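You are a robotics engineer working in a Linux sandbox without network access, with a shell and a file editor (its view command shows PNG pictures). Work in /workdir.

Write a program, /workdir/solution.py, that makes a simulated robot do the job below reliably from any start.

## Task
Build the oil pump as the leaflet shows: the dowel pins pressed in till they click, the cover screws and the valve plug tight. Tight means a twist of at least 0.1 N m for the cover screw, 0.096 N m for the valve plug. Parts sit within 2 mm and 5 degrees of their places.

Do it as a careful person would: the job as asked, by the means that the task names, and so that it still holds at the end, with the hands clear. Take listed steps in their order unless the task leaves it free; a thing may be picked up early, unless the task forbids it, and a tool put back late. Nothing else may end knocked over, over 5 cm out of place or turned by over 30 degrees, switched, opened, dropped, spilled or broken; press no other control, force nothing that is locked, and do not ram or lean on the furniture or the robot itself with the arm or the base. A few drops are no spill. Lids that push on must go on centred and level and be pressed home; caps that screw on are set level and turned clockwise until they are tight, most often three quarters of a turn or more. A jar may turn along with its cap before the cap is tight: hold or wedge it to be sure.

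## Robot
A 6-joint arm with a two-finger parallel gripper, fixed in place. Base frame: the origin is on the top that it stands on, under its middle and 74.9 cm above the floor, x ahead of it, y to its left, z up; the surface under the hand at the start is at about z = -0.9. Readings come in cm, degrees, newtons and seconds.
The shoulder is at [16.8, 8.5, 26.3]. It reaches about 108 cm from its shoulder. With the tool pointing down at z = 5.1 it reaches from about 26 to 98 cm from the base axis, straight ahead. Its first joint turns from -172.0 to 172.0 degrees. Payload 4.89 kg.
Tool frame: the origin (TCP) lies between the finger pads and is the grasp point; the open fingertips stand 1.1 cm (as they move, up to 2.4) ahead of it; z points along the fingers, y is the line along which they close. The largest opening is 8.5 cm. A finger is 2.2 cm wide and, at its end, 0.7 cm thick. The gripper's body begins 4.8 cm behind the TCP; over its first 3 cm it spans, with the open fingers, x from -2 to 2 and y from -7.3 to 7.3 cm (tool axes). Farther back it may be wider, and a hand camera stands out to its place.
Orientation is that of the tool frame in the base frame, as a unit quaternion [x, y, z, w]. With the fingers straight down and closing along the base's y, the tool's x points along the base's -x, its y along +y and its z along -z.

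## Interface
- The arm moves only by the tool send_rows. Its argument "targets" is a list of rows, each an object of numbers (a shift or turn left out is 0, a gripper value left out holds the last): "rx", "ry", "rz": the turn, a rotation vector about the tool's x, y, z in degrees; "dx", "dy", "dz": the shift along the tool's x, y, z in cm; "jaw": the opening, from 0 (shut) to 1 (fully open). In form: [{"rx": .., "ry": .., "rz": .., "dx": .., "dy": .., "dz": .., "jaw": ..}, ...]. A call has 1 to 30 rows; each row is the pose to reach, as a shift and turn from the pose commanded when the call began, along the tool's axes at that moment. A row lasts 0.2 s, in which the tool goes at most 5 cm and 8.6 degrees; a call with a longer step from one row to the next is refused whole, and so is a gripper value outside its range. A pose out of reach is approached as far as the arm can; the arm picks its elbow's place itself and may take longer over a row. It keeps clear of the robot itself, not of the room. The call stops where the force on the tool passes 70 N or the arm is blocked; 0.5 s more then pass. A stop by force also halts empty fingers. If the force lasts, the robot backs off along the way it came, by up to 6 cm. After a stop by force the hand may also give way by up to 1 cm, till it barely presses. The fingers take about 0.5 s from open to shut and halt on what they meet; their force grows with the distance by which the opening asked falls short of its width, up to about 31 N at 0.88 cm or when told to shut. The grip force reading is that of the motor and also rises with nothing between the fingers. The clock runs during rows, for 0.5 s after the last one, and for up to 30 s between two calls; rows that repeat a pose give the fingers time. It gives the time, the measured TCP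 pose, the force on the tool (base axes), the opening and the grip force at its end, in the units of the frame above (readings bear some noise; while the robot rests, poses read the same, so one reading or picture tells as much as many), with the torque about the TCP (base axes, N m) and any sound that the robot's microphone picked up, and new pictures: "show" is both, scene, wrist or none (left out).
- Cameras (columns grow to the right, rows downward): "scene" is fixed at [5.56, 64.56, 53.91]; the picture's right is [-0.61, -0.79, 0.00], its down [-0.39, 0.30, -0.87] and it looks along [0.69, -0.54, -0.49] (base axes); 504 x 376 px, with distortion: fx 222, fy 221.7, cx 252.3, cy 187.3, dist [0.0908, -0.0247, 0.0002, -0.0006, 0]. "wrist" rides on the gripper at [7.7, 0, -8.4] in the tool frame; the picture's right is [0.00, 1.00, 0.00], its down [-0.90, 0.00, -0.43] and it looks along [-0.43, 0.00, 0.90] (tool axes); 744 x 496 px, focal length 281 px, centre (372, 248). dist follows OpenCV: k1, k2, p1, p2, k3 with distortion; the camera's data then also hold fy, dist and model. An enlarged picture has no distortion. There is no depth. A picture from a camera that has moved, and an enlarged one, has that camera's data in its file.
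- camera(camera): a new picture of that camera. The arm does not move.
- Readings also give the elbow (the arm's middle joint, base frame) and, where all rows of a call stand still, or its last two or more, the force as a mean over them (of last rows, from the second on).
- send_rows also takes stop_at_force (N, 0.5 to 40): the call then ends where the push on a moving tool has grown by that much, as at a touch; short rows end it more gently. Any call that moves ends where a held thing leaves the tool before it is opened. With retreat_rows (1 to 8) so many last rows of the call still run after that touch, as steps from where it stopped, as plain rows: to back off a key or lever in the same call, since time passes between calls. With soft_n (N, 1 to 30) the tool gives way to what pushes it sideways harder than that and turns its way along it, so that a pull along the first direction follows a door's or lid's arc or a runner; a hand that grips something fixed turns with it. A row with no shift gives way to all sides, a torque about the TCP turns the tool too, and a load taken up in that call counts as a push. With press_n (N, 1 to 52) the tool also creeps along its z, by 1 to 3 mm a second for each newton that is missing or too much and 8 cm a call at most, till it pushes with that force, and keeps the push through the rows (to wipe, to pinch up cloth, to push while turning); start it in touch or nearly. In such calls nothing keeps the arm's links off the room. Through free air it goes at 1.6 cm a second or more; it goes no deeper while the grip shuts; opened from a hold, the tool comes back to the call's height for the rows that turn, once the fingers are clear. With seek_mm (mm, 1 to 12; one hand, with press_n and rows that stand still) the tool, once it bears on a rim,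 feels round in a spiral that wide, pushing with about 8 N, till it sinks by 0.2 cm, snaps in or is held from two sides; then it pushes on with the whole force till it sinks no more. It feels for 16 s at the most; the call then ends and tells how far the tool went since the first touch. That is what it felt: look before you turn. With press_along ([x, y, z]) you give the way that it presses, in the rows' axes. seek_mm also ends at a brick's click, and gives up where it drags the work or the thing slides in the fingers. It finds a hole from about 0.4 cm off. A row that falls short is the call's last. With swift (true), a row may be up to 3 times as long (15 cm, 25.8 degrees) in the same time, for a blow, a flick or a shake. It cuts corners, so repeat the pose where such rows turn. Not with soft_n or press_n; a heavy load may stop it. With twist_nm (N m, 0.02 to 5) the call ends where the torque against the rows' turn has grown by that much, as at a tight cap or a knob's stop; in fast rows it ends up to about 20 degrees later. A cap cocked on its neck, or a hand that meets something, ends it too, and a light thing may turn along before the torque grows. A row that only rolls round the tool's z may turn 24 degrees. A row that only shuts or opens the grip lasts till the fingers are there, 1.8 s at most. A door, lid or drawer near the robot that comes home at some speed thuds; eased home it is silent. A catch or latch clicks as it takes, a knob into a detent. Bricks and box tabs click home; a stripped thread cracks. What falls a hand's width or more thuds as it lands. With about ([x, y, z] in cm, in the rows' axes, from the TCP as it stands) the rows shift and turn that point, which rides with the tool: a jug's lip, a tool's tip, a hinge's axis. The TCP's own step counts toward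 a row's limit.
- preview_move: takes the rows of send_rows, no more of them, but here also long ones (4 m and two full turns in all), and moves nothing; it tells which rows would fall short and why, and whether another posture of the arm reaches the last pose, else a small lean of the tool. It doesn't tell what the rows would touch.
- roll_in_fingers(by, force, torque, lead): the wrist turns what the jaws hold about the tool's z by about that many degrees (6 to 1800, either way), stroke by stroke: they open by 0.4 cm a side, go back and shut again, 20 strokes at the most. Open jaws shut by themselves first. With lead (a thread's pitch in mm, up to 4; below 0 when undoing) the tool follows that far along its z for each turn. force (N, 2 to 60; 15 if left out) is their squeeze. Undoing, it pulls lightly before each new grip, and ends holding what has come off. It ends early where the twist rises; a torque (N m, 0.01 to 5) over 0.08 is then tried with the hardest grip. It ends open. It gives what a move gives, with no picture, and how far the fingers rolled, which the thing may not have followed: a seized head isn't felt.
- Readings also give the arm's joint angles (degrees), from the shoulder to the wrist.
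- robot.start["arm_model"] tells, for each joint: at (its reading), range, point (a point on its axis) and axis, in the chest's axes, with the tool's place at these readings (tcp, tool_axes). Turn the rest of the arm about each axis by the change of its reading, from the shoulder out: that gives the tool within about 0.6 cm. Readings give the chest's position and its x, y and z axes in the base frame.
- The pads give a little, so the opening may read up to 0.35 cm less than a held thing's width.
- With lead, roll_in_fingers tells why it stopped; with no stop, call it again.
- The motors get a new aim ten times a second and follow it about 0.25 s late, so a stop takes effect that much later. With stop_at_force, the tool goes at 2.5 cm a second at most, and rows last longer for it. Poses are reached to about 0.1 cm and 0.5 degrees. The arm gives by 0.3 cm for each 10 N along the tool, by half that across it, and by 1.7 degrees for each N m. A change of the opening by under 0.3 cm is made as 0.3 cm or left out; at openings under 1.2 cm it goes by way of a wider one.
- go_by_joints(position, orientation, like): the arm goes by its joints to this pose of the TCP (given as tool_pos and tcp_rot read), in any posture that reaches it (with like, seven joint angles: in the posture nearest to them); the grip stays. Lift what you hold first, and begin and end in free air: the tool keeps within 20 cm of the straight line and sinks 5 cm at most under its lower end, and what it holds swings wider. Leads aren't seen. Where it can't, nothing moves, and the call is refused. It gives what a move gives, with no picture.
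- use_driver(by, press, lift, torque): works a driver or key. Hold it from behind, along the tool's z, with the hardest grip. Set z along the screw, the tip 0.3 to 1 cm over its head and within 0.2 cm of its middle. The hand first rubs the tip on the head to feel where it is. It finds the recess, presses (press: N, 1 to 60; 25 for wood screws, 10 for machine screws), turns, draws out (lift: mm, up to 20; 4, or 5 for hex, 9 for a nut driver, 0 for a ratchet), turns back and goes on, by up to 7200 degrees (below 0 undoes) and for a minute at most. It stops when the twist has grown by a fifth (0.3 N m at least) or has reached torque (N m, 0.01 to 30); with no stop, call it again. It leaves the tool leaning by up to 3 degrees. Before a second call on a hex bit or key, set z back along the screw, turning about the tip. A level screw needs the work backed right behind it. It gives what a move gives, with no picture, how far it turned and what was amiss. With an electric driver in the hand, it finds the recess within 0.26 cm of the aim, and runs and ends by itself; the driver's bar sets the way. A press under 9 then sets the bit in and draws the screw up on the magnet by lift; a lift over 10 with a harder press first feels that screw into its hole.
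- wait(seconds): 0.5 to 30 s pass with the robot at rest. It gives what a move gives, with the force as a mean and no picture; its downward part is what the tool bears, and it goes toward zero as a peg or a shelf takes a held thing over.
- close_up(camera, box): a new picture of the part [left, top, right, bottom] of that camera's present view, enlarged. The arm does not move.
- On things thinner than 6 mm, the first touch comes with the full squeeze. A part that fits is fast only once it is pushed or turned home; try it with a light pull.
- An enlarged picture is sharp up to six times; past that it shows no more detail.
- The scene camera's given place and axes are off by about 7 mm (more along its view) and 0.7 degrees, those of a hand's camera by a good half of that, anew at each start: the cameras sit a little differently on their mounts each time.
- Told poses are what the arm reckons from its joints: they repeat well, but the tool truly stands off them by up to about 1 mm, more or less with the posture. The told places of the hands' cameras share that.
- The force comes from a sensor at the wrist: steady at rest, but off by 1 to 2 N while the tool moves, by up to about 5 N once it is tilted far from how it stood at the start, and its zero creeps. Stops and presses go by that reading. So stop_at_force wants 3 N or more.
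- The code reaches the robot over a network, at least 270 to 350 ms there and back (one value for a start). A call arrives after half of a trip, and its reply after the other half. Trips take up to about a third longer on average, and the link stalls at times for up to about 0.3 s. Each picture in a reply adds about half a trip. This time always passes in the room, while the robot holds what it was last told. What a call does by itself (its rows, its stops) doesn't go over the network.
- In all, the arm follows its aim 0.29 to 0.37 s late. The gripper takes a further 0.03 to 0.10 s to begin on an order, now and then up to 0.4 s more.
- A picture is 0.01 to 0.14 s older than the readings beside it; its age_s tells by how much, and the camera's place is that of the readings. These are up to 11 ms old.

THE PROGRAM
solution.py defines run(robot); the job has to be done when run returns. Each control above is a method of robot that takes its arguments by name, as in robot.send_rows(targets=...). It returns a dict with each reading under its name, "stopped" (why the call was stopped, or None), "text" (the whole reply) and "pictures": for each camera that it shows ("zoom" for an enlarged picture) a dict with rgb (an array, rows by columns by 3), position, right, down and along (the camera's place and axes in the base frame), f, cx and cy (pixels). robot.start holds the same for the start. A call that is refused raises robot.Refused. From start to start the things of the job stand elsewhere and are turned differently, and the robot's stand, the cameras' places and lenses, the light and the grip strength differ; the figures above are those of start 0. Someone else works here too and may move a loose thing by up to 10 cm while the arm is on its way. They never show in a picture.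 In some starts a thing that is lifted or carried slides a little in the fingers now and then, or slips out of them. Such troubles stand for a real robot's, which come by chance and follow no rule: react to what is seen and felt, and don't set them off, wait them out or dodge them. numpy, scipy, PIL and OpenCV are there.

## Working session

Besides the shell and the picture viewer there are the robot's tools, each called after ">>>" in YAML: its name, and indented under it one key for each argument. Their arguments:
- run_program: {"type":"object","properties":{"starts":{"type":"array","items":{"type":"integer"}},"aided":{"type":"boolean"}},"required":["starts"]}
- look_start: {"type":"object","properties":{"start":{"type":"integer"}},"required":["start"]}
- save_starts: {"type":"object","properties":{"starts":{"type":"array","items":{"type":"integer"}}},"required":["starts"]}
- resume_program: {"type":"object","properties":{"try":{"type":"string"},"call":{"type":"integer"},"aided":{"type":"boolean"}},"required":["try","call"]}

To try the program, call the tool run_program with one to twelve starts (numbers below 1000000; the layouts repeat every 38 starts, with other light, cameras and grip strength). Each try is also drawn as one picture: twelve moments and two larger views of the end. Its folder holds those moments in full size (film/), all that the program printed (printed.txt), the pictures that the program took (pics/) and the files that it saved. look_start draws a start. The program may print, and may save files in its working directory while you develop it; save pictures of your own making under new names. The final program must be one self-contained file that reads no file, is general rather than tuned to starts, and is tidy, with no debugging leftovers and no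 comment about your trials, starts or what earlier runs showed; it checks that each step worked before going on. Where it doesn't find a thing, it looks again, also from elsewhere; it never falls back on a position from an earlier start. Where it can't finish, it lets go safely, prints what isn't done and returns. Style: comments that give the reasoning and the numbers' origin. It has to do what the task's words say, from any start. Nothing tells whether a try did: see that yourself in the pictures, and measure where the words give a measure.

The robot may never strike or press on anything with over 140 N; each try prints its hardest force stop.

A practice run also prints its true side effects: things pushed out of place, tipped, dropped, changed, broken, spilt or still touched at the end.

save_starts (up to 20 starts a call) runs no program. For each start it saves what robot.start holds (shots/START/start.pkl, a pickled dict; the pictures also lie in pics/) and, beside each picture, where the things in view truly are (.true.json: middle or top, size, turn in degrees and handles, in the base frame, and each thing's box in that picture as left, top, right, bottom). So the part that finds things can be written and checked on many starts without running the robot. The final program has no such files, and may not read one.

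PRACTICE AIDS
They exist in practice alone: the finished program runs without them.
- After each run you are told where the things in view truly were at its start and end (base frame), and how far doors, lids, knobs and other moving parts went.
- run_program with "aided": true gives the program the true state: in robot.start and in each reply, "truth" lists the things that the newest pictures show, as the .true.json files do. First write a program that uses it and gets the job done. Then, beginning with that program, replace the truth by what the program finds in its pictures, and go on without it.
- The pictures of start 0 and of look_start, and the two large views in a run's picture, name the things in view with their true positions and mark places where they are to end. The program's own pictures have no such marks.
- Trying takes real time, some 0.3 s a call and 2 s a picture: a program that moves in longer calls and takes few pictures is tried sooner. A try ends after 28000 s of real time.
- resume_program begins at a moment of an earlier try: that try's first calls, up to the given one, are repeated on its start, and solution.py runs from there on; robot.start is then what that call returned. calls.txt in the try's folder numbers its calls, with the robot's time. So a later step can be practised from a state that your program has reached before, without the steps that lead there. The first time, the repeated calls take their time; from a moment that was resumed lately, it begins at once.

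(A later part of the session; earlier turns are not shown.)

```bash
cd /workdir && ls && wc -l src/*.py && ls runs | tail -30 && df -h . | tail -1
```

```text
dev
dump.py
exp
log.txt
mk.sh
mont.py
pics
runs
shots
showk.py
showp.py
solution.py
src
src_v1
src_v2
src_v3
start0
   141 src/00_head.py
   305 src/10_arm.py
   141 src/20_shapes.py
   255 src/30_vision.py
   259 src/40_things.py
   157 src/50_scout.py
   176 src/52_match.py
   266 src/55_survey.py
   259 src/60_grasp.py
   233 src/70_handle.py
   261 src/80_build.py
  2453 total
039_start393
039_start394
039_start400
039_start406
039_start417
040_start394
041_start383
041_start386
041_start387
041_start388
041_start389
041_start405
041_start407
041_start409
041_start414
041_start431
041_start432
041_start455
042_start390
042_start391
042_start392
042_start395
042_start396
042_start397
042_start398
042_start399
042_start401
042_start426
042_start445
042_start493
/dev/vda        252G  4.8G   77G   6% /
```

```bash
cd /workdir && cat src/00_head.py src/10_arm.py
```

```text
"""Builds the oil pump in the leaflet's order: outer rotor, inner rotor, two dowel pins, cover,
three cover screws, relief plunger, relief spring, valve plug.

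Only the hand camera is used, since the room's camera may stand metres away. Its mount is
calibrated on the pump body. Every thing is found by fitting an edge model to several pictures,
and every grasp and path is checked against what was found. Lengths are in cm, angles in degrees,
forces in N. The sizes of the parts and of the hand were measured in enlarged pictures.
"""
import functools
import itertools
from contextlib import suppress
from dataclasses import dataclass, replace

import cv2
import numpy as np
from numpy.lib.stride_tricks import sliding_window_view
from scipy import ndimage
from scipy.optimize import least_squares
from scipy.spatial import ConvexHull
from scipy.spatial.transform import Rotation


class Setback(Exception):
    """A step did not work out; whoever catches this looks again and tries anew."""


class NoWay(Setback):
    """The arm cannot get to a pose; it has not moved."""


class Lost(Exception):
    """The job cannot be finished."""


# ------------------------------------------------------------------------------------------------
# Geometry. A pose is a 4 x 4 matrix in the base frame.
# ------------------------------------------------------------------------------------------------

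X, Y, UP = np.eye(3)


def length(v):
    return np.linalg.norm(v, axis=-1)


def dot(a, b):
    return (a * b).sum(-1)


def unit(v):
    v = np.asarray(v, float)
    return v / np.maximum(length(v), 1e-12)[..., None]


def polar(radius, angle, z=0.0):
    return np.array([radius * np.cos(np.radians(angle)), radius * np.sin(np.radians(angle)), z])


def heading(v):
    return float(np.degrees(np.arctan2(v[1], v[0])))


def angle_between(a, b):
    return float(np.degrees(np.arccos(np.clip(unit(a) @ unit(b), -1, 1))))


def wrap(angle, period=360.0):
    return (angle + period / 2) % period - period / 2


def frame(position=(0, 0, 0), rotation=None):
    pose = np.eye(4)
    pose[:3, 3] = position
    if rotation is not None:
        pose[:3, :3] = rotation
    return pose


def shift(x=0.0, y=0.0, z=0.0):
    return frame((x, y, z))


def turn(axis, angle=1.0):
    return frame(rotation=cv2.Rodrigues(np.radians(np.asarray(axis, float) * angle))[0])


def turn_vector(pose):
    return np.degrees(Rotation.from_matrix(pose[:3, :3]).as_rotvec())


def inverse(pose):
    return frame(-pose[:3, :3].T @ pose[:3, 3], pose[:3, :3].T)


def place_of(pose):
    return pose[..., :3, 3]


def axis_of(pose):
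    return pose[..., :3, 2]


def carried(pose, points):
    """The points of a frame in the frame above it; several poses give several sets of points."""
    origin = place_of(pose) if pose.ndim == 2 else place_of(pose)[:, None]
    return np.asarray(points, float) @ np.swapaxes(pose[..., :3, :3], -1, -2) + origin


def apart(a, b):
    return length(place_of(a) - place_of(b))


def turned_by(a, b):
    return length(turn_vector(inverse(a) @ b))


def moved(pose, by):
    return frame(by) @ pose


def level(position, yaw):
    return frame(position) @ turn(UP, yaw)


def hand_down(position, yaw, tilt=0.0):
    """The fingers point down with the camera's side toward yaw; a positive tilt raises that side."""
    return level(position, yaw) @ turn(X, 180) @ turn(Y, tilt)


def blend(a, b, share):
    """The pose that lies this share of the straight way from a to b."""
    rotation = a @ turn(turn_vector(inverse(a) @ b), share)
    return frame(place_of(a) + share * (place_of(b) - place_of(a)), rotation[:3, :3])


def straight(a, b, step=4.0, step_angle=7.0):
    """Poses from a to b, without a; the default steps keep under a row's 5 cm and 8.6 degrees."""
    count = int(np.ceil(max(1, apart(a, b) / step, turned_by(a, b) / step_angle)))
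    return [blend(a, b, (i + 1) / count) for i in range(count)]


# ------------------------------------------------------------------------------------------------
# The arm and the hand
# ------------------------------------------------------------------------------------------------

# The lengths are those of robot.start["arm_model"]. The ranges keep a few degrees inside the true
# ones, off the wrist's singular postures, and under the 159 degrees at which the elbow is halted.
SHOULDER = np.array([6.0, 0.0, 26.3])
UPPER_ARM, FOREARM, SIDE_STEP, WRIST_LINK, HAND_LENGTH = 42.5, 39.22, 13.4, 10.0, 24.21
JOINT_RANGES = np.array([(-165, 165), (-90, 107), (10, 157.5), (-60, 268), (20, 160), (-171, 171)])
CAMERA = frame((7.725, -0.036, -8.472), np.c_[Y, (-0.90274, 0, -0.43019), (-0.43019, 0, 0.90274)])
FULL_OPENING = 8.5
PAD_WIDTH, PAD_LENGTH = 2.2, 3.75
ROW_KEYS = "dx", "dy", "dz", "rx", "ry", "rz"


def joints_for(poses, ranges=JOINT_RANGES):
    """The joint angles for tool poses, in the posture of the start; NaN where out of reach."""
    axis = axis_of(poses)
    wrist = place_of(poses) - HAND_LENGTH * axis - SHOULDER
    with np.errstate(invalid="ignore"):
        pan = np.arctan2(wrist @ Y, wrist @ X) - np.arcsin(SIDE_STEP / length(wrist[..., :2]))
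        ahead = np.stack([np.cos(pan), np.sin(pan), 0 * pan], -1)
        pitch = np.arctan2(-dot(axis, ahead), -axis @ UP)
        link = ahead * np.cos(pitch)[..., None] - UP * np.sin(pitch)[..., None]
        out, up = dot(wrist - WRIST_LINK * link, ahead), (wrist - WRIST_LINK * link) @ UP
        elbow = np.arccos((out ** 2 + up ** 2 - UPPER_ARM ** 2 - FOREARM ** 2)
                          / (2 * UPPER_ARM * FOREARM))
        lean = np.arctan2(out, up) - np.arctan2(FOREARM * np.sin(elbow),
                                                UPPER_ARM + FOREARM * np.cos(elbow))
        swivel = np.arccos(dot(axis, np.cross(UP, ahead)))
        roll = np.arctan2(dot(link, poses[..., :3, 1]), -dot(link, poses[..., :3, 0]))
        joints = np.degrees(np.stack([pan, lean, elbow, lean + elbow - pitch, swivel, roll], -1))
        within = ((joints >= ranges[:, 0]) & (joints <= ranges[:, 1])).all(-1)
    return np.where(within[..., None], joints, np.nan)


def pose_for(joints):
    pan, lean, elbow, wrist, swivel, roll = joints
    return (level(SHOULDER, pan) @ turn(Y, lean) @ shift(z=UPPER_ARM) @ turn(Y, elbow)
            @ shift(z=FOREARM) @ turn(Y, -wrist) @ shift(WRIST_LINK, SIDE_STEP)
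            @ turn(X, 90 - swivel) @ turn(Y, 180) @ turn(UP, roll) @ shift(z=HAND_LENGTH))


def reachable(poses):
    return ~np.isnan(joints_for(poses)[..., 0])


def arm_points(joints):
    """Points on the undersides of balls, 6.8 cm in radius, that enclose the arm's links."""
    pan, lean, elbow, wrist = np.radians(joints.T[:4, :, None])
    ahead = np.cos(pan) * X + np.sin(pan) * Y
    upper, fore, link = (size * (np.sin(angle) * ahead + np.cos(angle) * UP) for size, angle in (
        (UPPER_ARM, lean), (FOREARM, lean + elbow), (WRIST_LINK, lean + elbow - wrist + np.pi / 2)))
    side = SIDE_STEP * np.cross(UP, ahead)
    centres = [start + share * way
               for start, way, count in ((side, upper, 7), (upper, fore, 7),
                                         (upper + fore, side, 3), (upper + fore + side, link, 3))
               for share in np.linspace(0, 1, count)]
    ball = [polar(6.8 * np.cos(dip), angle, -6.8 * np.sin(dip))
            for dip, step in ((0, 30), (0.5, 30), (1, 45), (np.pi / 2, 360))
            for angle in range(0, 360, step)]
    return (SHOULDER + np.stack(centres, 1)[:, :, None] + ball).reshape(len(joints), -1, 3)


def fingertip(opening):
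    """How far the fingertips stand ahead of the TCP: they swing on links 5.715 cm long."""
    return np.sqrt(5.715 ** 2 - (opening / 2 - 0.52) ** 2) - 3.26


def fingertips(opening):
    """Points along the front edges of the two pads."""
    return np.array(list(itertools.product(np.linspace(-0.5, 0.5, 19) * PAD_WIDTH,
                                           (-opening / 2, opening / 2), [fingertip(opening)])))


def hand_parts(opening):
    """The hand as convex prisms along the tool's x: (outline in y and z, from x, to x). The pads
    are exact; what lies behind them is drawn ever more amply."""
    tip = np.array([opening / 2, fingertip(opening)])
    bend = (3.06, -8.38) + polar(3.21, 29.5 - np.degrees(np.arcsin((tip[0] - 0.52) / 5.715)))[:2]
    pad = tip + [(0, 0), (0.7, 0), (0.7, -PAD_LENGTH), (0, -PAD_LENGTH)]
    bracket = tip + [(0.7, -0.6), (1.15, -0.6), (1.35, -0.9), (1.35, -4), (0.7, -4)]
    links = np.vstack([tip + [(0.1, -3.8), (1.4, -3.8), (3.05, -4.5)],
                       bend + [(0.8, 0.4), (0.8, -0.8)], [(3.7, -9.5), (0.6, -8.4)]])
    inner_link = np.array([(tip[0] - 0.3, -3.9), (tip[0] + 1.7, -3.9), (2.3, -8), (0.5, -8)])
    finger = (pad, PAD_WIDTH / 2), (bracket, 0.75), (links, 1.45), (inner_link, 2.1)
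    palm = rectangle(8, 5, (0, -7.2)), -2.2, 2.2
    camera = rectangle(4.2, 5.6, (0, -10.2)), -6.2, 10.5
    body = rectangle(8.4, 12, (0, -14.5)), -4.2, 4.2
    return [(outline * (side, 1), -x, x) for outline, x in finger for side in (1, -1)] + [
        palm, camera, body]


def prism(outline, xs):
    return np.vstack([np.c_[np.full(len(outline), x), outline] for x in xs])


@functools.lru_cache(maxsize=None)
def hand_points(opening, coarse=False):
    """Points all over the hand, set more closely on the fingers; or its corners only."""
    points = [fingertips(opening)]
    for outline, low, high in hand_parts(opening):
        if coarse:
            points.append(prism(outline, (low, high)))
            continue
        step = 0.55 if high < 1.2 else 0.8 if high < 2 else 1.7
        rim = np.vstack([np.linspace(a, b, int(length(b - a) / step) + 1, endpoint=False)
                         for a, b in zip(outline, np.roll(outline, 1, 0))])
        points.append(prism(rim, np.linspace(low, high, round((high - low) / step) + 1)))
        if step > 0.55:
            inner = [rim[::k] + share * (rim.mean(0) - rim[::k]) for k, share in ((2, 0.35), (4, 0.7))]
            points.append(prism(np.vstack(inner), (low, high)))
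    return np.vstack(points)


class Arm:
    """Moves the arm by poses. Rows count from the pose last commanded, which is tracked as aim."""

    def __init__(self, robot):
        self.robot = robot
        self.sounds, self.told_to_shut = "", False
        self.note(robot.start)
        self.aim = self.pose

    def note(self, reply):
        self.reply = reply
        self.pose = frame(reply["tool_pos"], Rotation.from_quat(reply["tcp_rot"]).as_matrix())
        self.opening, self.twist = reply["opening"], reply["wrist_torque"][2]
        self.sounds += str(reply.get("heard") or "")

    @property
    def squeezes(self):
        return self.told_to_shut and self.opening > 0.3

    def rows(self, poses):
        """A rotation vector flips at half a turn; the rows carry it on beyond that instead."""
        rows, last = [], np.zeros(3)
        for step in inverse(self.aim) @ poses:
            vector = turn_vector(step)
            last = min(vector, vector - 360 * unit(vector), key=lambda way: length(way - last))
            rows.append(dict(zip(ROW_KEYS, np.r_[place_of(step), last].tolist())))
        return rows

    def follow(self, poses, opening=None, **stops):
        """Goes through the poses; gives the reason if that ended early."""
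        jaw = {}
        if opening is not None:
            jaw, self.told_to_shut = {"jaw": min(float(opening) / FULL_OPENING, 1)}, opening == 0
        for first in range(0, len(poses), 30):
            part = poses[first:first + 30]
            self.note(self.robot.send_rows(targets=[row | jaw for row in self.rows(part)], **stops))
            ended = "out of reach" if "out of reach" in self.reply["text"] else self.reply["stopped"]
            self.aim = self.pose if ended or "press_n" in stops else part[-1]
            if ended:
                return ended
        return None

    def glide(self, poses, opening=None):
        """Moves through free air. At rest there, the reading tells the commanded pose to within
        the motors' steps of about 1 mm, so half of a small difference goes into aim."""
        ended = self.follow(poses + poses[-1:], opening)
        if ended:
            raise Setback(f"a move ended early: {ended}")
        self.aim = blend(self.aim, self.pose, 1.0 if apart(self.aim, self.pose) > 0.13 else 0.5)

    def go(self, pose, step=4.0):
        self.glide(straight(self.aim, pose, step))

    def lift(self, height):
        self.go(raised(self.aim, height), step=1.0)

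    def feel(self, pose, force, step=0.15):
        """Creeps toward the pose; true if something touched on the way."""
        ended = self.follow(straight(self.aim, pose, step) + [pose], stop_at_force=force)
        if ended and "force" not in ended:
            raise Setback(f"a move ended early: {ended}")
        return bool(ended)

    def set_jaws(self, opening):
        self.follow([self.aim], opening)

    def roll(self, angle, opening=None, sink=0.0, step=20.0, **stops):
        """Sets the jaws, then turns about the fingers' axis while going so far along it."""
        if opening is not None:
            self.set_jaws(opening)
        shares = np.r_[np.linspace(0, 1, int(np.ceil(abs(angle) / step)) + 1)[1:], 1, 1]
        return self.follow([self.aim @ level(share * sink * UP, share * angle) for share in shares],
                           **stops)

    def drive(self, angle, torque):
        """Works a held screwdriver, pressing as for machine screws; gives the turn and the stop."""
        self.note(self.robot.use_driver(by=angle, press=10, lift=4, torque=torque))
        self.aim = self.pose
        return self.reply.get("turned") or 0.0, self.reply["stopped"] or ""

    def ease_off(self):
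        """Brings a joint that a stop or the screwdriver has left outside its range back into it."""
        joints = joints_for(self.aim, JOINT_RANGES + (-20, 20))
        if not reachable(self.aim) and np.isfinite(joints).all():
            self.go(pose_for(np.clip(joints, *(JOINT_RANGES + (0.5, -0.5)).T)))

    def would_reach(self, poses):
        """Asks the robot itself, which alone knows where the arm would meet its own body."""
        picks = np.unique(np.linspace(len(poses) - 1, 0, 30).astype(int))
        try:
            reply = self.robot.preview_move(targets=self.rows([poses[i] for i in picks]))
        except self.robot.Refused:
            return False
        return "would fall short" not in reply["text"]


def raised(pose, height):
    """The pose lifted; at the rim of the arm's reach it is also drawn toward the middle of that."""
    offset = (place_of(pose) - SHOULDER) * (1, 1, 0)
    inward = unit(offset) * np.sign(55 - length(offset))
    tries = [moved(pose, height * (UP + slant * inward)) for slant in (0, 0.1, 0.2, 0.35, 0.6)]
    return tries[int(np.argmax(reachable(np.array(tries))))]


# ------------------------------------------------------------------------------------------------
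# Keeping clear of things
# ------------------------------------------------------------------------------------------------

TRAVEL_ROOM, TRAVEL_HEIGHT = 2.0, 1.6  # left round and over every thing while the hand travels


class Terrain:
    """The height of whatever stands on the bench, on a grid of 1 mm, each solid widened by room."""

    CELLS = 1150  # to each side of the base: a little more than the arm reaches

    def __init__(self, floor, solids, room):
        self.grid = np.full((2 * self.CELLS,) * 2, floor, np.float32)
        for points in sorted(solids, key=lambda solid: solid[:, 2].max()):
            outline = cv2.convexHull(np.int32((points[:, :2] * 10 + self.CELLS) * 16))
            top = float(points[:, 2].max())
            cv2.fillConvexPoly(self.grid, outline, top, shift=4)
            if room:
                cv2.polylines(self.grid, [outline], True, top, round(20 * room), shift=4)

    def height(self, points):
        cells = np.rint(points[..., :2] * 10).astype(np.int32) + self.CELLS
        cells = np.clip(cells, 0, 2 * self.CELLS - 1)
        return self.grid[cells[..., 1], cells[..., 0]]

    def gap(self, points):
        return (points[..., 2] - self.height(points)).min(-1)

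    def clearance(self, poses, opening, load=(), coarse=False):
        """For each tool pose, how far the hand, its load and the arm stay above everything; minus
        infinity where the pose is out of reach. The coarse check is quick but may be too hopeful."""
        poses = np.reshape(poses, (-1, 4, 4))
        joints = joints_for(poses)
        within = np.flatnonzero(~np.isnan(joints[:, 0]))
        points = np.vstack([hand_points(round(opening, 1), coarse), *load])
        gaps = np.full(len(poses), -np.inf)
        for some in np.array_split(within, len(within) * len(points) // 50000 + 1):
            gaps[some] = self.gap(carried(poses[some], points))
            if len(some) and not coarse:
                gaps[some] = np.minimum(gaps[some], self.gap(arm_points(joints[some])))
        return gaps


def sweep(start, goal):
    """Poses along the straight way in joint space, which keeps every joint in its range. Where
    that way sags, it is lifted."""
    first, last = joints_for(start), joints_for(goal)
    if np.isnan([first, last]).any():
        return None
    count = 1
    while True:
        shares = np.linspace(0, 1, count + 1)
        poses = np.array([pose_for(first + share * (last - first)) for share in shares])
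        poses[:, 2, 3] = np.maximum(poses[:, 2, 3], np.interp(shares, (0, 1), poses[[0, -1], 2, 3]))
        excess = max(max(apart(a, b) / 4.2, turned_by(a, b) / 7.8) for a, b in zip(poses, poses[1:]))
        if excess <= 1:
            return list(poses[1:])
        count = int(np.ceil(count * excess))


def upright(pose):
    """A pose high up with the fingers straight down, but with the same pan and roll. Here the hand
    can roll without its camera meeting the arm."""
    pan, *_, roll = np.nan_to_num(joints_for(pose))
    return pose_for((pan, 10, 100, 110, 90, roll))


def route(start, goal, terrain, opening, load=()):
    """Straight up, across at the least height that clears everything, straight down.

    Nothing on the bench overhangs, so going up from a free pose and down to one is free too."""
    points = np.vstack([hand_points(round(opening, 1)), *load])
    lows = [carried(pose, points)[:, 2].min() for pose in (start, goal)]
    for height in min(lows) + np.arange(0, 46, 2.5):
        up, over = (raised(pose, max(0, height - low)) for pose, low in zip((start, goal), lows))
        across = sweep(up, over)
        if across is None:
            continue
        between = [blend(a, b, 0.5) for a, b in zip([up] + across, across)]
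        if terrain.clearance([up] + across + between, opening, load).min() > TRAVEL_HEIGHT - 0.2:
            return ((straight(start, up, 3) if height > lows[0] else []) + across
                    + (straight(over, goal, 3) if height > lows[1] else []))
    return None
```

```bash
cd /workdir && cat src/20_shapes.py src/30_vision.py
```

```text
# ------------------------------------------------------------------------------------------------
# Edge models
# ------------------------------------------------------------------------------------------------

def circle(radius, centre=(0, 0), count=40):
    angles = np.linspace(0, 2 * np.pi, count, endpoint=False)
    return np.c_[np.cos(angles), np.sin(angles)] * radius + np.asarray(centre)[:2]


def rectangle(size_x, size_y, centre=(0, 0)):
    return np.array([[1, -1], [1, 1], [-1, 1], [-1, -1]]) * [size_x / 2, size_y / 2] + centre


def inset(outline, by):
    """A counter-clockwise outline with each of its sides moved inward."""
    sides = unit(np.roll(outline, -1, 0) - outline)
    inward = np.c_[-sides[:, 1], sides[:, 0]]
    before = np.roll(inward, 1, 0)
    return outline + by * (inward + before) / (1 + (inward * before).sum(1))[:, None]


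class Shape:
    """A thing's edges, as points with their direction and the normals of the two faces there."""

    def __init__(self, spacing):
        self.spacing = spacing
        self._edges, self._lofts = [], []
        self._solid, self._lowest = None, -np.inf

    def loft(self, levels, creases=None, cornered=False, hollow=False):
        """Adds a body through the levels (z, outline), from the bottom up.

        creases gives, for each level, how surely its rim shows inside the silhouette;
        cornered says that the upright edges show too; a hollow loft is a hole."""
        rings = np.array([np.c_[outline, np.full(len(outline), z)] for z, outline in levels])
        sides = np.roll(rings, -1, 1) - rings
        faces = unit(np.cross(sides[:-1] + sides[1:], rings[1:] - rings[:-1]))
        cap = np.tile(UP, (1, rings.shape[1], 1))
        faces = np.concatenate([-cap, -faces if hollow else faces, cap])
        for k, crease in enumerate(np.ones(len(rings)) if creases is None else creases):
            run = np.r_[0, np.cumsum(length(sides[k]))]
            count = max(8, round(run[-1] / self.spacing))
            along = (np.arange(count) + 0.5) * run[-1] / count
            i = np.searchsorted(run, along) - 1
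            way = unit(sides[k][i])
            self._edges.append(np.c_[rings[k][i] + way * (along - run[i])[:, None], way,
                                     faces[k][i], faces[k + 1][i], np.full(count, crease)])
        for k in range(0 if hollow else len(rings) - 1):
            rise = rings[k + 1] - rings[k]
            count = round(length(rise).mean() / self.spacing)
            for share in (np.arange(count) + 0.5) / max(count, 1):
                self._edges.append(np.c_[rings[k] + share * rise, unit(rise), faces[k + 1],
                                         np.roll(faces[k + 1], 1, 0),
                                         np.full(len(rise), float(cornered))])
        self._lofts.append((rings, hollow))
        return self

    def turned(self, profile, creases=None, centre=(0, 0), hollow=False):
        return self.loft([(z, circle(r, centre)) for z, r in profile], creases, hollow=hollow)

    def hole(self, centre, z, radius, chamfer):
        return self.turned([(z - chamfer, radius), (z, radius + chamfer)], None, centre, True)

    def drawn(self, outline, z):
        """Adds a line on a level face."""
        return self.loft([(z, outline)], hollow=True)

    def solids(self):
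        """Convex slices that together enclose the shape, each as its corner points."""
        return [np.vstack(rings[k:k + 2]) for rings, hollow in self._lofts if not hollow
                for k in range(len(rings) - 1)]

    def corners(self):
        return np.vstack([np.vstack(rings) for rings, _ in self._lofts])

    def size(self):
        return length(self.corners).max()

    def girth(self):
        return length(self.corners[:, :2]).max()

    def template(self, pose, eye):
        """A hundred of the edges seen from about the direction of eye."""
        return self._template(tuple(4 * np.rint(8 * unit(carried(inverse(pose), eye)))))

    @functools.lru_cache(maxsize=None)
    def _template(self, eye):
        edges = self.edges(np.eye(4), eye)
        picks = np.linspace(0, len(edges[0]) - 1, min(len(edges[0]), 100)).astype(int)
        return [column[picks] for column in edges]

    @functools.lru_cache(maxsize=None)
    def above(self, z):
        """The shape without its edges below z, for a part that is sunk in a hole."""
        part = Shape(self.spacing)
        part._lofts, part._edges, part._lowest = self._lofts, self._edges, z
        return part

    def _prepare(self):
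        """Fills a grid with the bodies, by which edges that the thing itself hides are told."""
        self._edges = np.vstack(self._edges)
        points = self._edges[:, :3]
        self._cell = np.ptp(points, axis=0).max() / 150
        self._corner = points.min(0) - 3 * self._cell
        size = (np.ptp(points, axis=0) / self._cell).astype(int) + 7
        grid = np.zeros(size[::-1], np.uint8)
        for rings, hollow in self._lofts:
            heights = rings[:, 0, 2]
            for layer, z in enumerate(self._corner[2] + self._cell * np.arange(size[2])):
                if heights[0] < z <= heights[-1]:
                    k = np.searchsorted(heights, z) - 1
                    share = (z - heights[k]) / (heights[k + 1] - heights[k])
                    ring = rings[k] + share * (rings[k + 1] - rings[k]) - self._corner
                    cv2.fillPoly(grid[layer], [np.int32(ring[:, :2] / self._cell * 16)],
                                 0 if hollow else 1, shift=4)
        self._solid = ndimage.binary_erosion(grid).T
        self._edges = self._edges[points[:, 2] >= self._lowest]
        self._steps = np.geomspace(3, 130, 22) * self._cell

    def edges(self, pose, eye):
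        """Points, directions (both in the shape's frame) and weights of the edges seen from eye."""
        if self._solid is None:
            self._prepare()
        eye = carried(inverse(pose), eye)
        sight = eye - self._edges[:, :3]
        first = np.einsum("ij,ij->i", sight, self._edges[:, 6:9]) > 0
        second = np.einsum("ij,ij->i", sight, self._edges[:, 9:12]) > 0
        weight = np.where(first != second, 1.0, self._edges[:, 12] * first)
        edges, sight, weight = self._edges[weight > 0], unit(sight[weight > 0]), weight[weight > 0]
        weight = weight * length(np.cross(edges[:, 3:6], sight))
        rays = edges[:, None, :3] + sight[:, None] * self._steps[:, None]
        cells = np.rint((rays - self._corner) / self._cell).astype(int)
        cells = np.clip(cells, 0, np.array(self._solid.shape) - 1)
        seen = ~self._solid[cells[..., 0], cells[..., 1], cells[..., 2]].any(1) & (weight > 0.15)
        return edges[seen, :3], edges[seen, 3:6], weight[seen]


# ------------------------------------------------------------------------------------------------
# Pictures, and fitting edge models to them
# ------------------------------------------------------------------------------------------------

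DIRECTIONS = 12  # edge directions that a template tells apart, 15 degrees each


def nudged(pose, change):
    """The pose turned (change[:3]) and shifted (change[3:]) along its own axes."""
    return pose @ frame(change[3:6], turn(change[:3])[:3, :3])


def values_at(image, pixels):
    return np.float32(cv2.remap(image, np.float32(pixels), None, cv2.INTER_LINEAR,
                                borderMode=cv2.BORDER_REPLICATE))


class View:
    """One picture of the hand camera, with the camera's pose corrected by the mount's error."""

    def __init__(self, picture, mount, hand=None):
        self.rgb = np.ascontiguousarray(picture["rgb"], np.uint8)
        self._pyramid = [self.rgb]
        self.told = frame(picture["position"],
                          np.c_[picture["right"], picture["down"], picture["along"]])
        self.focal = picture["f"]
        self.centre = np.array([picture["cx"], picture["cy"]]) - 0.5  # as array indices
        self.remount(mount)
        self.usable = np.ones(self.rgb.shape[:2], np.uint8)
        for corners in hand or []:  # the links of the hand, which hide what lies behind them
            self.paint(self.usable, corners, 0)

    def paint(self, mask, solid, value):
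        pixels = np.clip(self.project(solid), -2e4, 2e4)
        cv2.fillConvexPoly(mask, cv2.convexHull(np.int32(pixels)), value)

    def remount(self, mount):
        self.pose = self.told @ mount
        self.eye = place_of(self.pose)

    def project(self, points, pose=None):
        pose = self.pose if pose is None else pose
        local = (np.asarray(points, float) - pose[:3, 3]) @ pose[:3, :3]
        return self.centre + self.focal * local[..., :2] / np.maximum(local[..., 2:], 0.1)

    def ray(self, pixel):
        return unit(self.pose[:3, :3] @ np.r_[(np.asarray(pixel) - self.centre) / self.focal, 1])

    def on_level(self, pixel, z):
        ray = self.ray(pixel)
        return self.eye + ray * (z - self.eye[2]) / ray[2]

    def scale_at(self, point):
        """Pixels per cm."""
        return self.focal / ((point - self.eye) @ axis_of(self.pose))

    def shows(self, points):
        pixels = np.rint(self.project(points)).astype(int)
        inside = np.clip(pixels, 3, np.array(self.usable.shape[::-1]) - 4)
        return (inside == pixels).all(-1) & (self.usable[inside[..., 1], inside[..., 0]] > 0)

    def sample(self, image, points, shrunk=1):
        """The values of the picture, or of an image made from it, at a 2-D array of points."""
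        return values_at(image, self.project(points) / shrunk)

    def colours(self, points, spacing):
        """The colours at points that lie so many pixels apart, each a mean over about as many."""
        halvings = max(0, round(np.log2(spacing)))
        while len(self._pyramid) <= halvings:
            self._pyramid.append(cv2.pyrDown(self._pyramid[-1]))
        return self.sample(self._pyramid[halvings], points, 2 ** halvings)


def edge_field(rgb, usable, blur=0.9):
    """Twice the direction of the colour gradient, as a complex number whose size goes from 0 in
    plain grain to 1 on any clear edge, so that light and contrast do not matter."""
    energy = field = brightness = 0
    for channel in cv2.split(rgb):
        channel = cv2.GaussianBlur(np.float32(channel), (0, 0), blur)
        slope = (cv2.Scharr(channel, -1, 1, 0) + 1j * cv2.Scharr(channel, -1, 0, 1)) / 32
        energy += np.abs(slope) ** 2
        field += slope ** 2
        brightness += channel / 3
    grain = float(np.percentile(energy[usable], 30)) if usable.any() else 1.0
    return field / (energy + 10 * grain + (0.035 * (brightness + 25)) ** 2) * usable


class TopView:
    """A view redrawn on a level plane, in which a level shift of a thing is a plain shift."""

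    def __init__(self, view, origin, reach, scale):
        self.view, self.origin, self.scale = view, origin, scale
        self.from_base = inverse(origin)
        self.eye = carried(self.from_base, view.eye)
        self.half = np.ceil(np.broadcast_to(reach, 2) * scale).astype(int)
        xs, ys = np.meshgrid(*(np.arange(-h, h + 1) / scale for h in self.half))
        self.points = carried(origin, np.dstack([xs, ys, 0 * xs]))
        self.rgb = view.colours(self.points, view.focal / length(self.eye) / scale)
        self.usable = ndimage.binary_erosion(view.shows(self.points), iterations=2)

    def pixel(self, points):
        points = carried(self.from_base, points)
        flat = self.eye + (points - self.eye) * self.eye[2] / (self.eye[2] - points[..., 2:])
        return flat[..., :2] * self.scale + self.half

    def strokes(self, pose, points, ways):
        """The pixels of a shape's edge points, and the index of the direction at each."""
        pixels = self.pixel(carried(pose, points))
        tangent = self.pixel(carried(pose, points + 0.01 * ways)) - pixels
        normal = np.arctan2(tangent[..., 0], -tangent[..., 1])
        return pixels, np.rint(normal / np.pi * DIRECTIONS).astype(int) % DIRECTIONS

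    def responses(self):
        """For each direction, how well each pixel agrees with an edge of that direction."""
        field = edge_field(self.rgb, self.usable)
        size = np.abs(field)
        maps = []
        for k in range(DIRECTIONS):
            agree = (field * np.exp(-2j * np.pi * k / DIRECTIONS)).real / (size + 1e-6)
            exact = np.float32(size * np.maximum(agree, 0) ** 2)
            maps.append(0.6 * cv2.dilate(exact, np.ones((3, 3))) + 0.4 * exact)
        maps = np.array(maps)
        return maps - 0.5 * maps.mean(0)  # clutter, which agrees with any direction, counts less


def search(shape, views, origin, reach, scale, attitudes, keep=6):
    """The best poses of a shape within reach (x, y) of the level frame origin, as (score, pose).

    attitudes lists (rotation, heights): each rotation is tried at its heights above origin."""
    reach = np.broadcast_to(reach, 2)
    tallest = max(max(np.abs(heights)) for _, heights in attitudes)
    tops = [TopView(view, origin, 1.1 * reach + 1.6 * shape.size + tallest + 0.5, scale)
            for view in views]
    responses = [top.responses() for top in tops]
    xs, ys = (np.arange(-int(r * scale), int(r * scale) + 1) / scale for r in reach)
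    found = []
    for rotation, heights in attitudes:
        pose = origin @ shift(z=np.mean(heights)) @ rotation
        total = np.zeros((len(heights), len(ys), len(xs)), np.float32)
        for top, response in zip(tops, responses):
            points, ways, weights = shape.template(pose, top.view.eye)
            pixels, direction = top.strokes(pose, points, ways)
            ends = top.pixel(carried(origin, [[[xs[i], ys[i], z] for i in (0, -1)] for z in heights]))
            ends = np.clip(ends, 0, 2 * top.half)
            low = np.floor(ends.min((0, 1))).astype(int)
            window = np.ceil(ends.max((0, 1))).astype(int) - low + 1
            windows = sliding_window_view(response, window[::-1], (1, 2))
            at = np.rint(pixels - top.pixel(place_of(pose))).astype(int) + low
            at = np.clip(at, 0, np.array(windows.shape[2:0:-1]) - 1)
            scores = np.tensordot(np.float32(weights / weights.sum()),
                                  windows[direction, at[:, 1], at[:, 0]], 1)
            for k, (first, last) in enumerate(ends - low + 0.5):
                rows = np.linspace(first[1], last[1], len(ys)).astype(int)
                total[k] += scores[rows][:, np.linspace(first[0], last[0], len(xs)).astype(int)]
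        k, row, column = np.unravel_index(total.argmax(), total.shape)
        found.append((total.max() / len(views), origin @ shift(xs[column], ys[row], heights[k]) @ rotation))
    return distinct(found, keep, 6 / scale, 17)


def distinct(found, keep, distance, angle):
    """The best of some (score, pose), without those that are much the same as a better one."""
    best = []
    for score, pose in sorted(found, key=lambda item: -item[0]):
        if all(apart(pose, other) > distance or turned_by(pose, other) > angle for _, other in best):
            best.append((score, pose))
        if len(best) == keep:
            break
    return best


def find_edges(view, shape, pose, within):
    """Looks across each model edge, within so many cm, for the nearest clear edge in the picture.

    Gives the model points, the pixels found, the edges' normals in the picture, the model's
    weights and how clear each find is (0 to 1)."""
    points, ways, weights = shape.edges(pose, view.eye)
    shown = view.shows(carried(pose, points))
    points, ways, weights = points[shown], ways[shown], weights[shown]
    pixels = view.project(carried(pose, points))
    if not len(points):
        return points, pixels, pixels, weights, weights
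    tangent = unit(view.project(carried(pose, points + 0.01 * ways)) - pixels)
    normal = np.c_[-tangent[:, 1], tangent[:, 0]]
    span = max(2.0, within * view.scale_at(place_of(pose)))
    offsets = np.arange(-np.ceil(span) - 4, np.ceil(span) + 5)
    line = pixels[:, None] + offsets[:, None] * normal[:, None]
    strips = [values_at(view.rgb, line + aside * tangent[:, None]) for aside in (-3, -1.5, 0, 1.5, 3)]
    strip = np.mean(strips, 0)
    slope = length(ndimage.gaussian_filter1d(strip, 1.1, axis=1, order=1))
    askew = length(ndimage.gaussian_filter1d(strips[4] + strips[3] - strips[1] - strips[0], 1.1, axis=1)) / 9
    floor = 2.5 * np.percentile(slope, 15).clip(0, 0.6) + 0.012 * (strip.mean(2) + 25)
    clear = slope ** 2 / (slope ** 2 + floor ** 2 + 4 * askew ** 2)
    peak = (slope >= np.roll(slope, 1, 1)) & (slope > np.roll(slope, -1, 1)) & (np.abs(offsets) <= span + 0.5)
    merit = peak * clear * slope ** 0.25 * np.exp(-(offsets / span) ** 2)
    row, k = np.arange(len(points)), merit.argmax(1).clip(1, len(offsets) - 2)
    before, at, after = slope[row, k - 1], slope[row, k], slope[row, k + 1]
    offset = offsets[k] + (0.5 * (before - after) / np.minimum(before - 2 * at + after, -1e-6)).clip(-1, 1)
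    return points, pixels + offset[:, None] * normal, normal, weights, clear[row, k] * peak[row, k]


# The ways in which a fit may move a thing, as rows of (turn about its x, y, z, shift along them).
FULL_FREEDOM = np.eye(6)
LEVEL_FREEDOM, SHIFT_FREEDOM, ROUND_FREEDOM = FULL_FREEDOM[2:], FULL_FREEDOM[3:], FULL_FREEDOM[[0, 1, 3, 4, 5]]
ONE_VIEW = 40.0  # the stiffness of fits to a single picture, which keeps the depth as it was known


def refine(shape, views, pose, freedom, ranges=(0.16, 0.1, 0.06, 0.04, 0.04), stiffness=1.0,
           with_mount=False):
    """Moves the pose till the model's edges lie on the pictures' edges (robust Gauss-Newton).

    A high stiffness leaves as it is what the pictures hardly tell, like the depth in a single one.
    With with_mount, the camera's mount is fitted too and the views are corrected for it."""
    free = np.vstack([np.c_[freedom, 0 * freedom], np.eye(12)[6 if with_mount else 12:]])
    damping = np.diag(free ** 2 @ np.tile(np.repeat([2e-5, 2e-2], 3), 2)) * stiffness
    for within in ranges:
        finds = [find_edges(view, shape, pose, within) for view in views]
        trust = np.concatenate([weights * clear for *_, weights, clear in finds])
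        if trust.sum() < 8:
            break

        def misses(change):
            trial = nudged(pose, change)
            return np.concatenate([
                ((view.project(carried(trial, points), nudged(view.pose, change[6:])) - pixels)
                 * normal).sum(1) / view.scale_at(place_of(pose))
                for view, (points, pixels, normal, _, _) in zip(views, finds)])

        miss = misses(np.zeros(12))
        slopes = np.array([(misses(way * 1e-3) - miss) / 1e-3 for way in free]).T
        step = np.zeros(len(free))
        for tolerance in (1.0, 0.5, 0.35, 0.35):
            weight = trust / (1 + ((miss + slopes @ step) / (tolerance * within)) ** 2) ** 2
            step = -np.linalg.solve(slopes.T @ (slopes * weight[:, None]) + damping,
                                    slopes.T @ (weight * miss))
        change = step @ free
        pose = nudged(pose, change)
        if with_mount:
            mount = nudged(np.linalg.inv(views[0].told) @ views[0].pose, change[6:])
            for view in views:
                view.remount(mount)
    return pose


def agreement(shape, views, pose, within=0.035):
    """The share of the model's edges that the pictures show at their places."""
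    got = wanted = 0.0
    for view in views:
        points, pixels, _, weights, clear = find_edges(view, shape, pose, within)
        span = max(1.5, within * view.scale_at(place_of(pose)))
        miss = length(pixels - view.project(carried(pose, points))) / span
        got += (weights * clear * np.exp(-miss ** 4)).sum()
        wanted += max(weights.sum(), 0.6 * shape.edges(pose, view.eye)[2].sum())
    return got / max(wanted, 1e-6)
```

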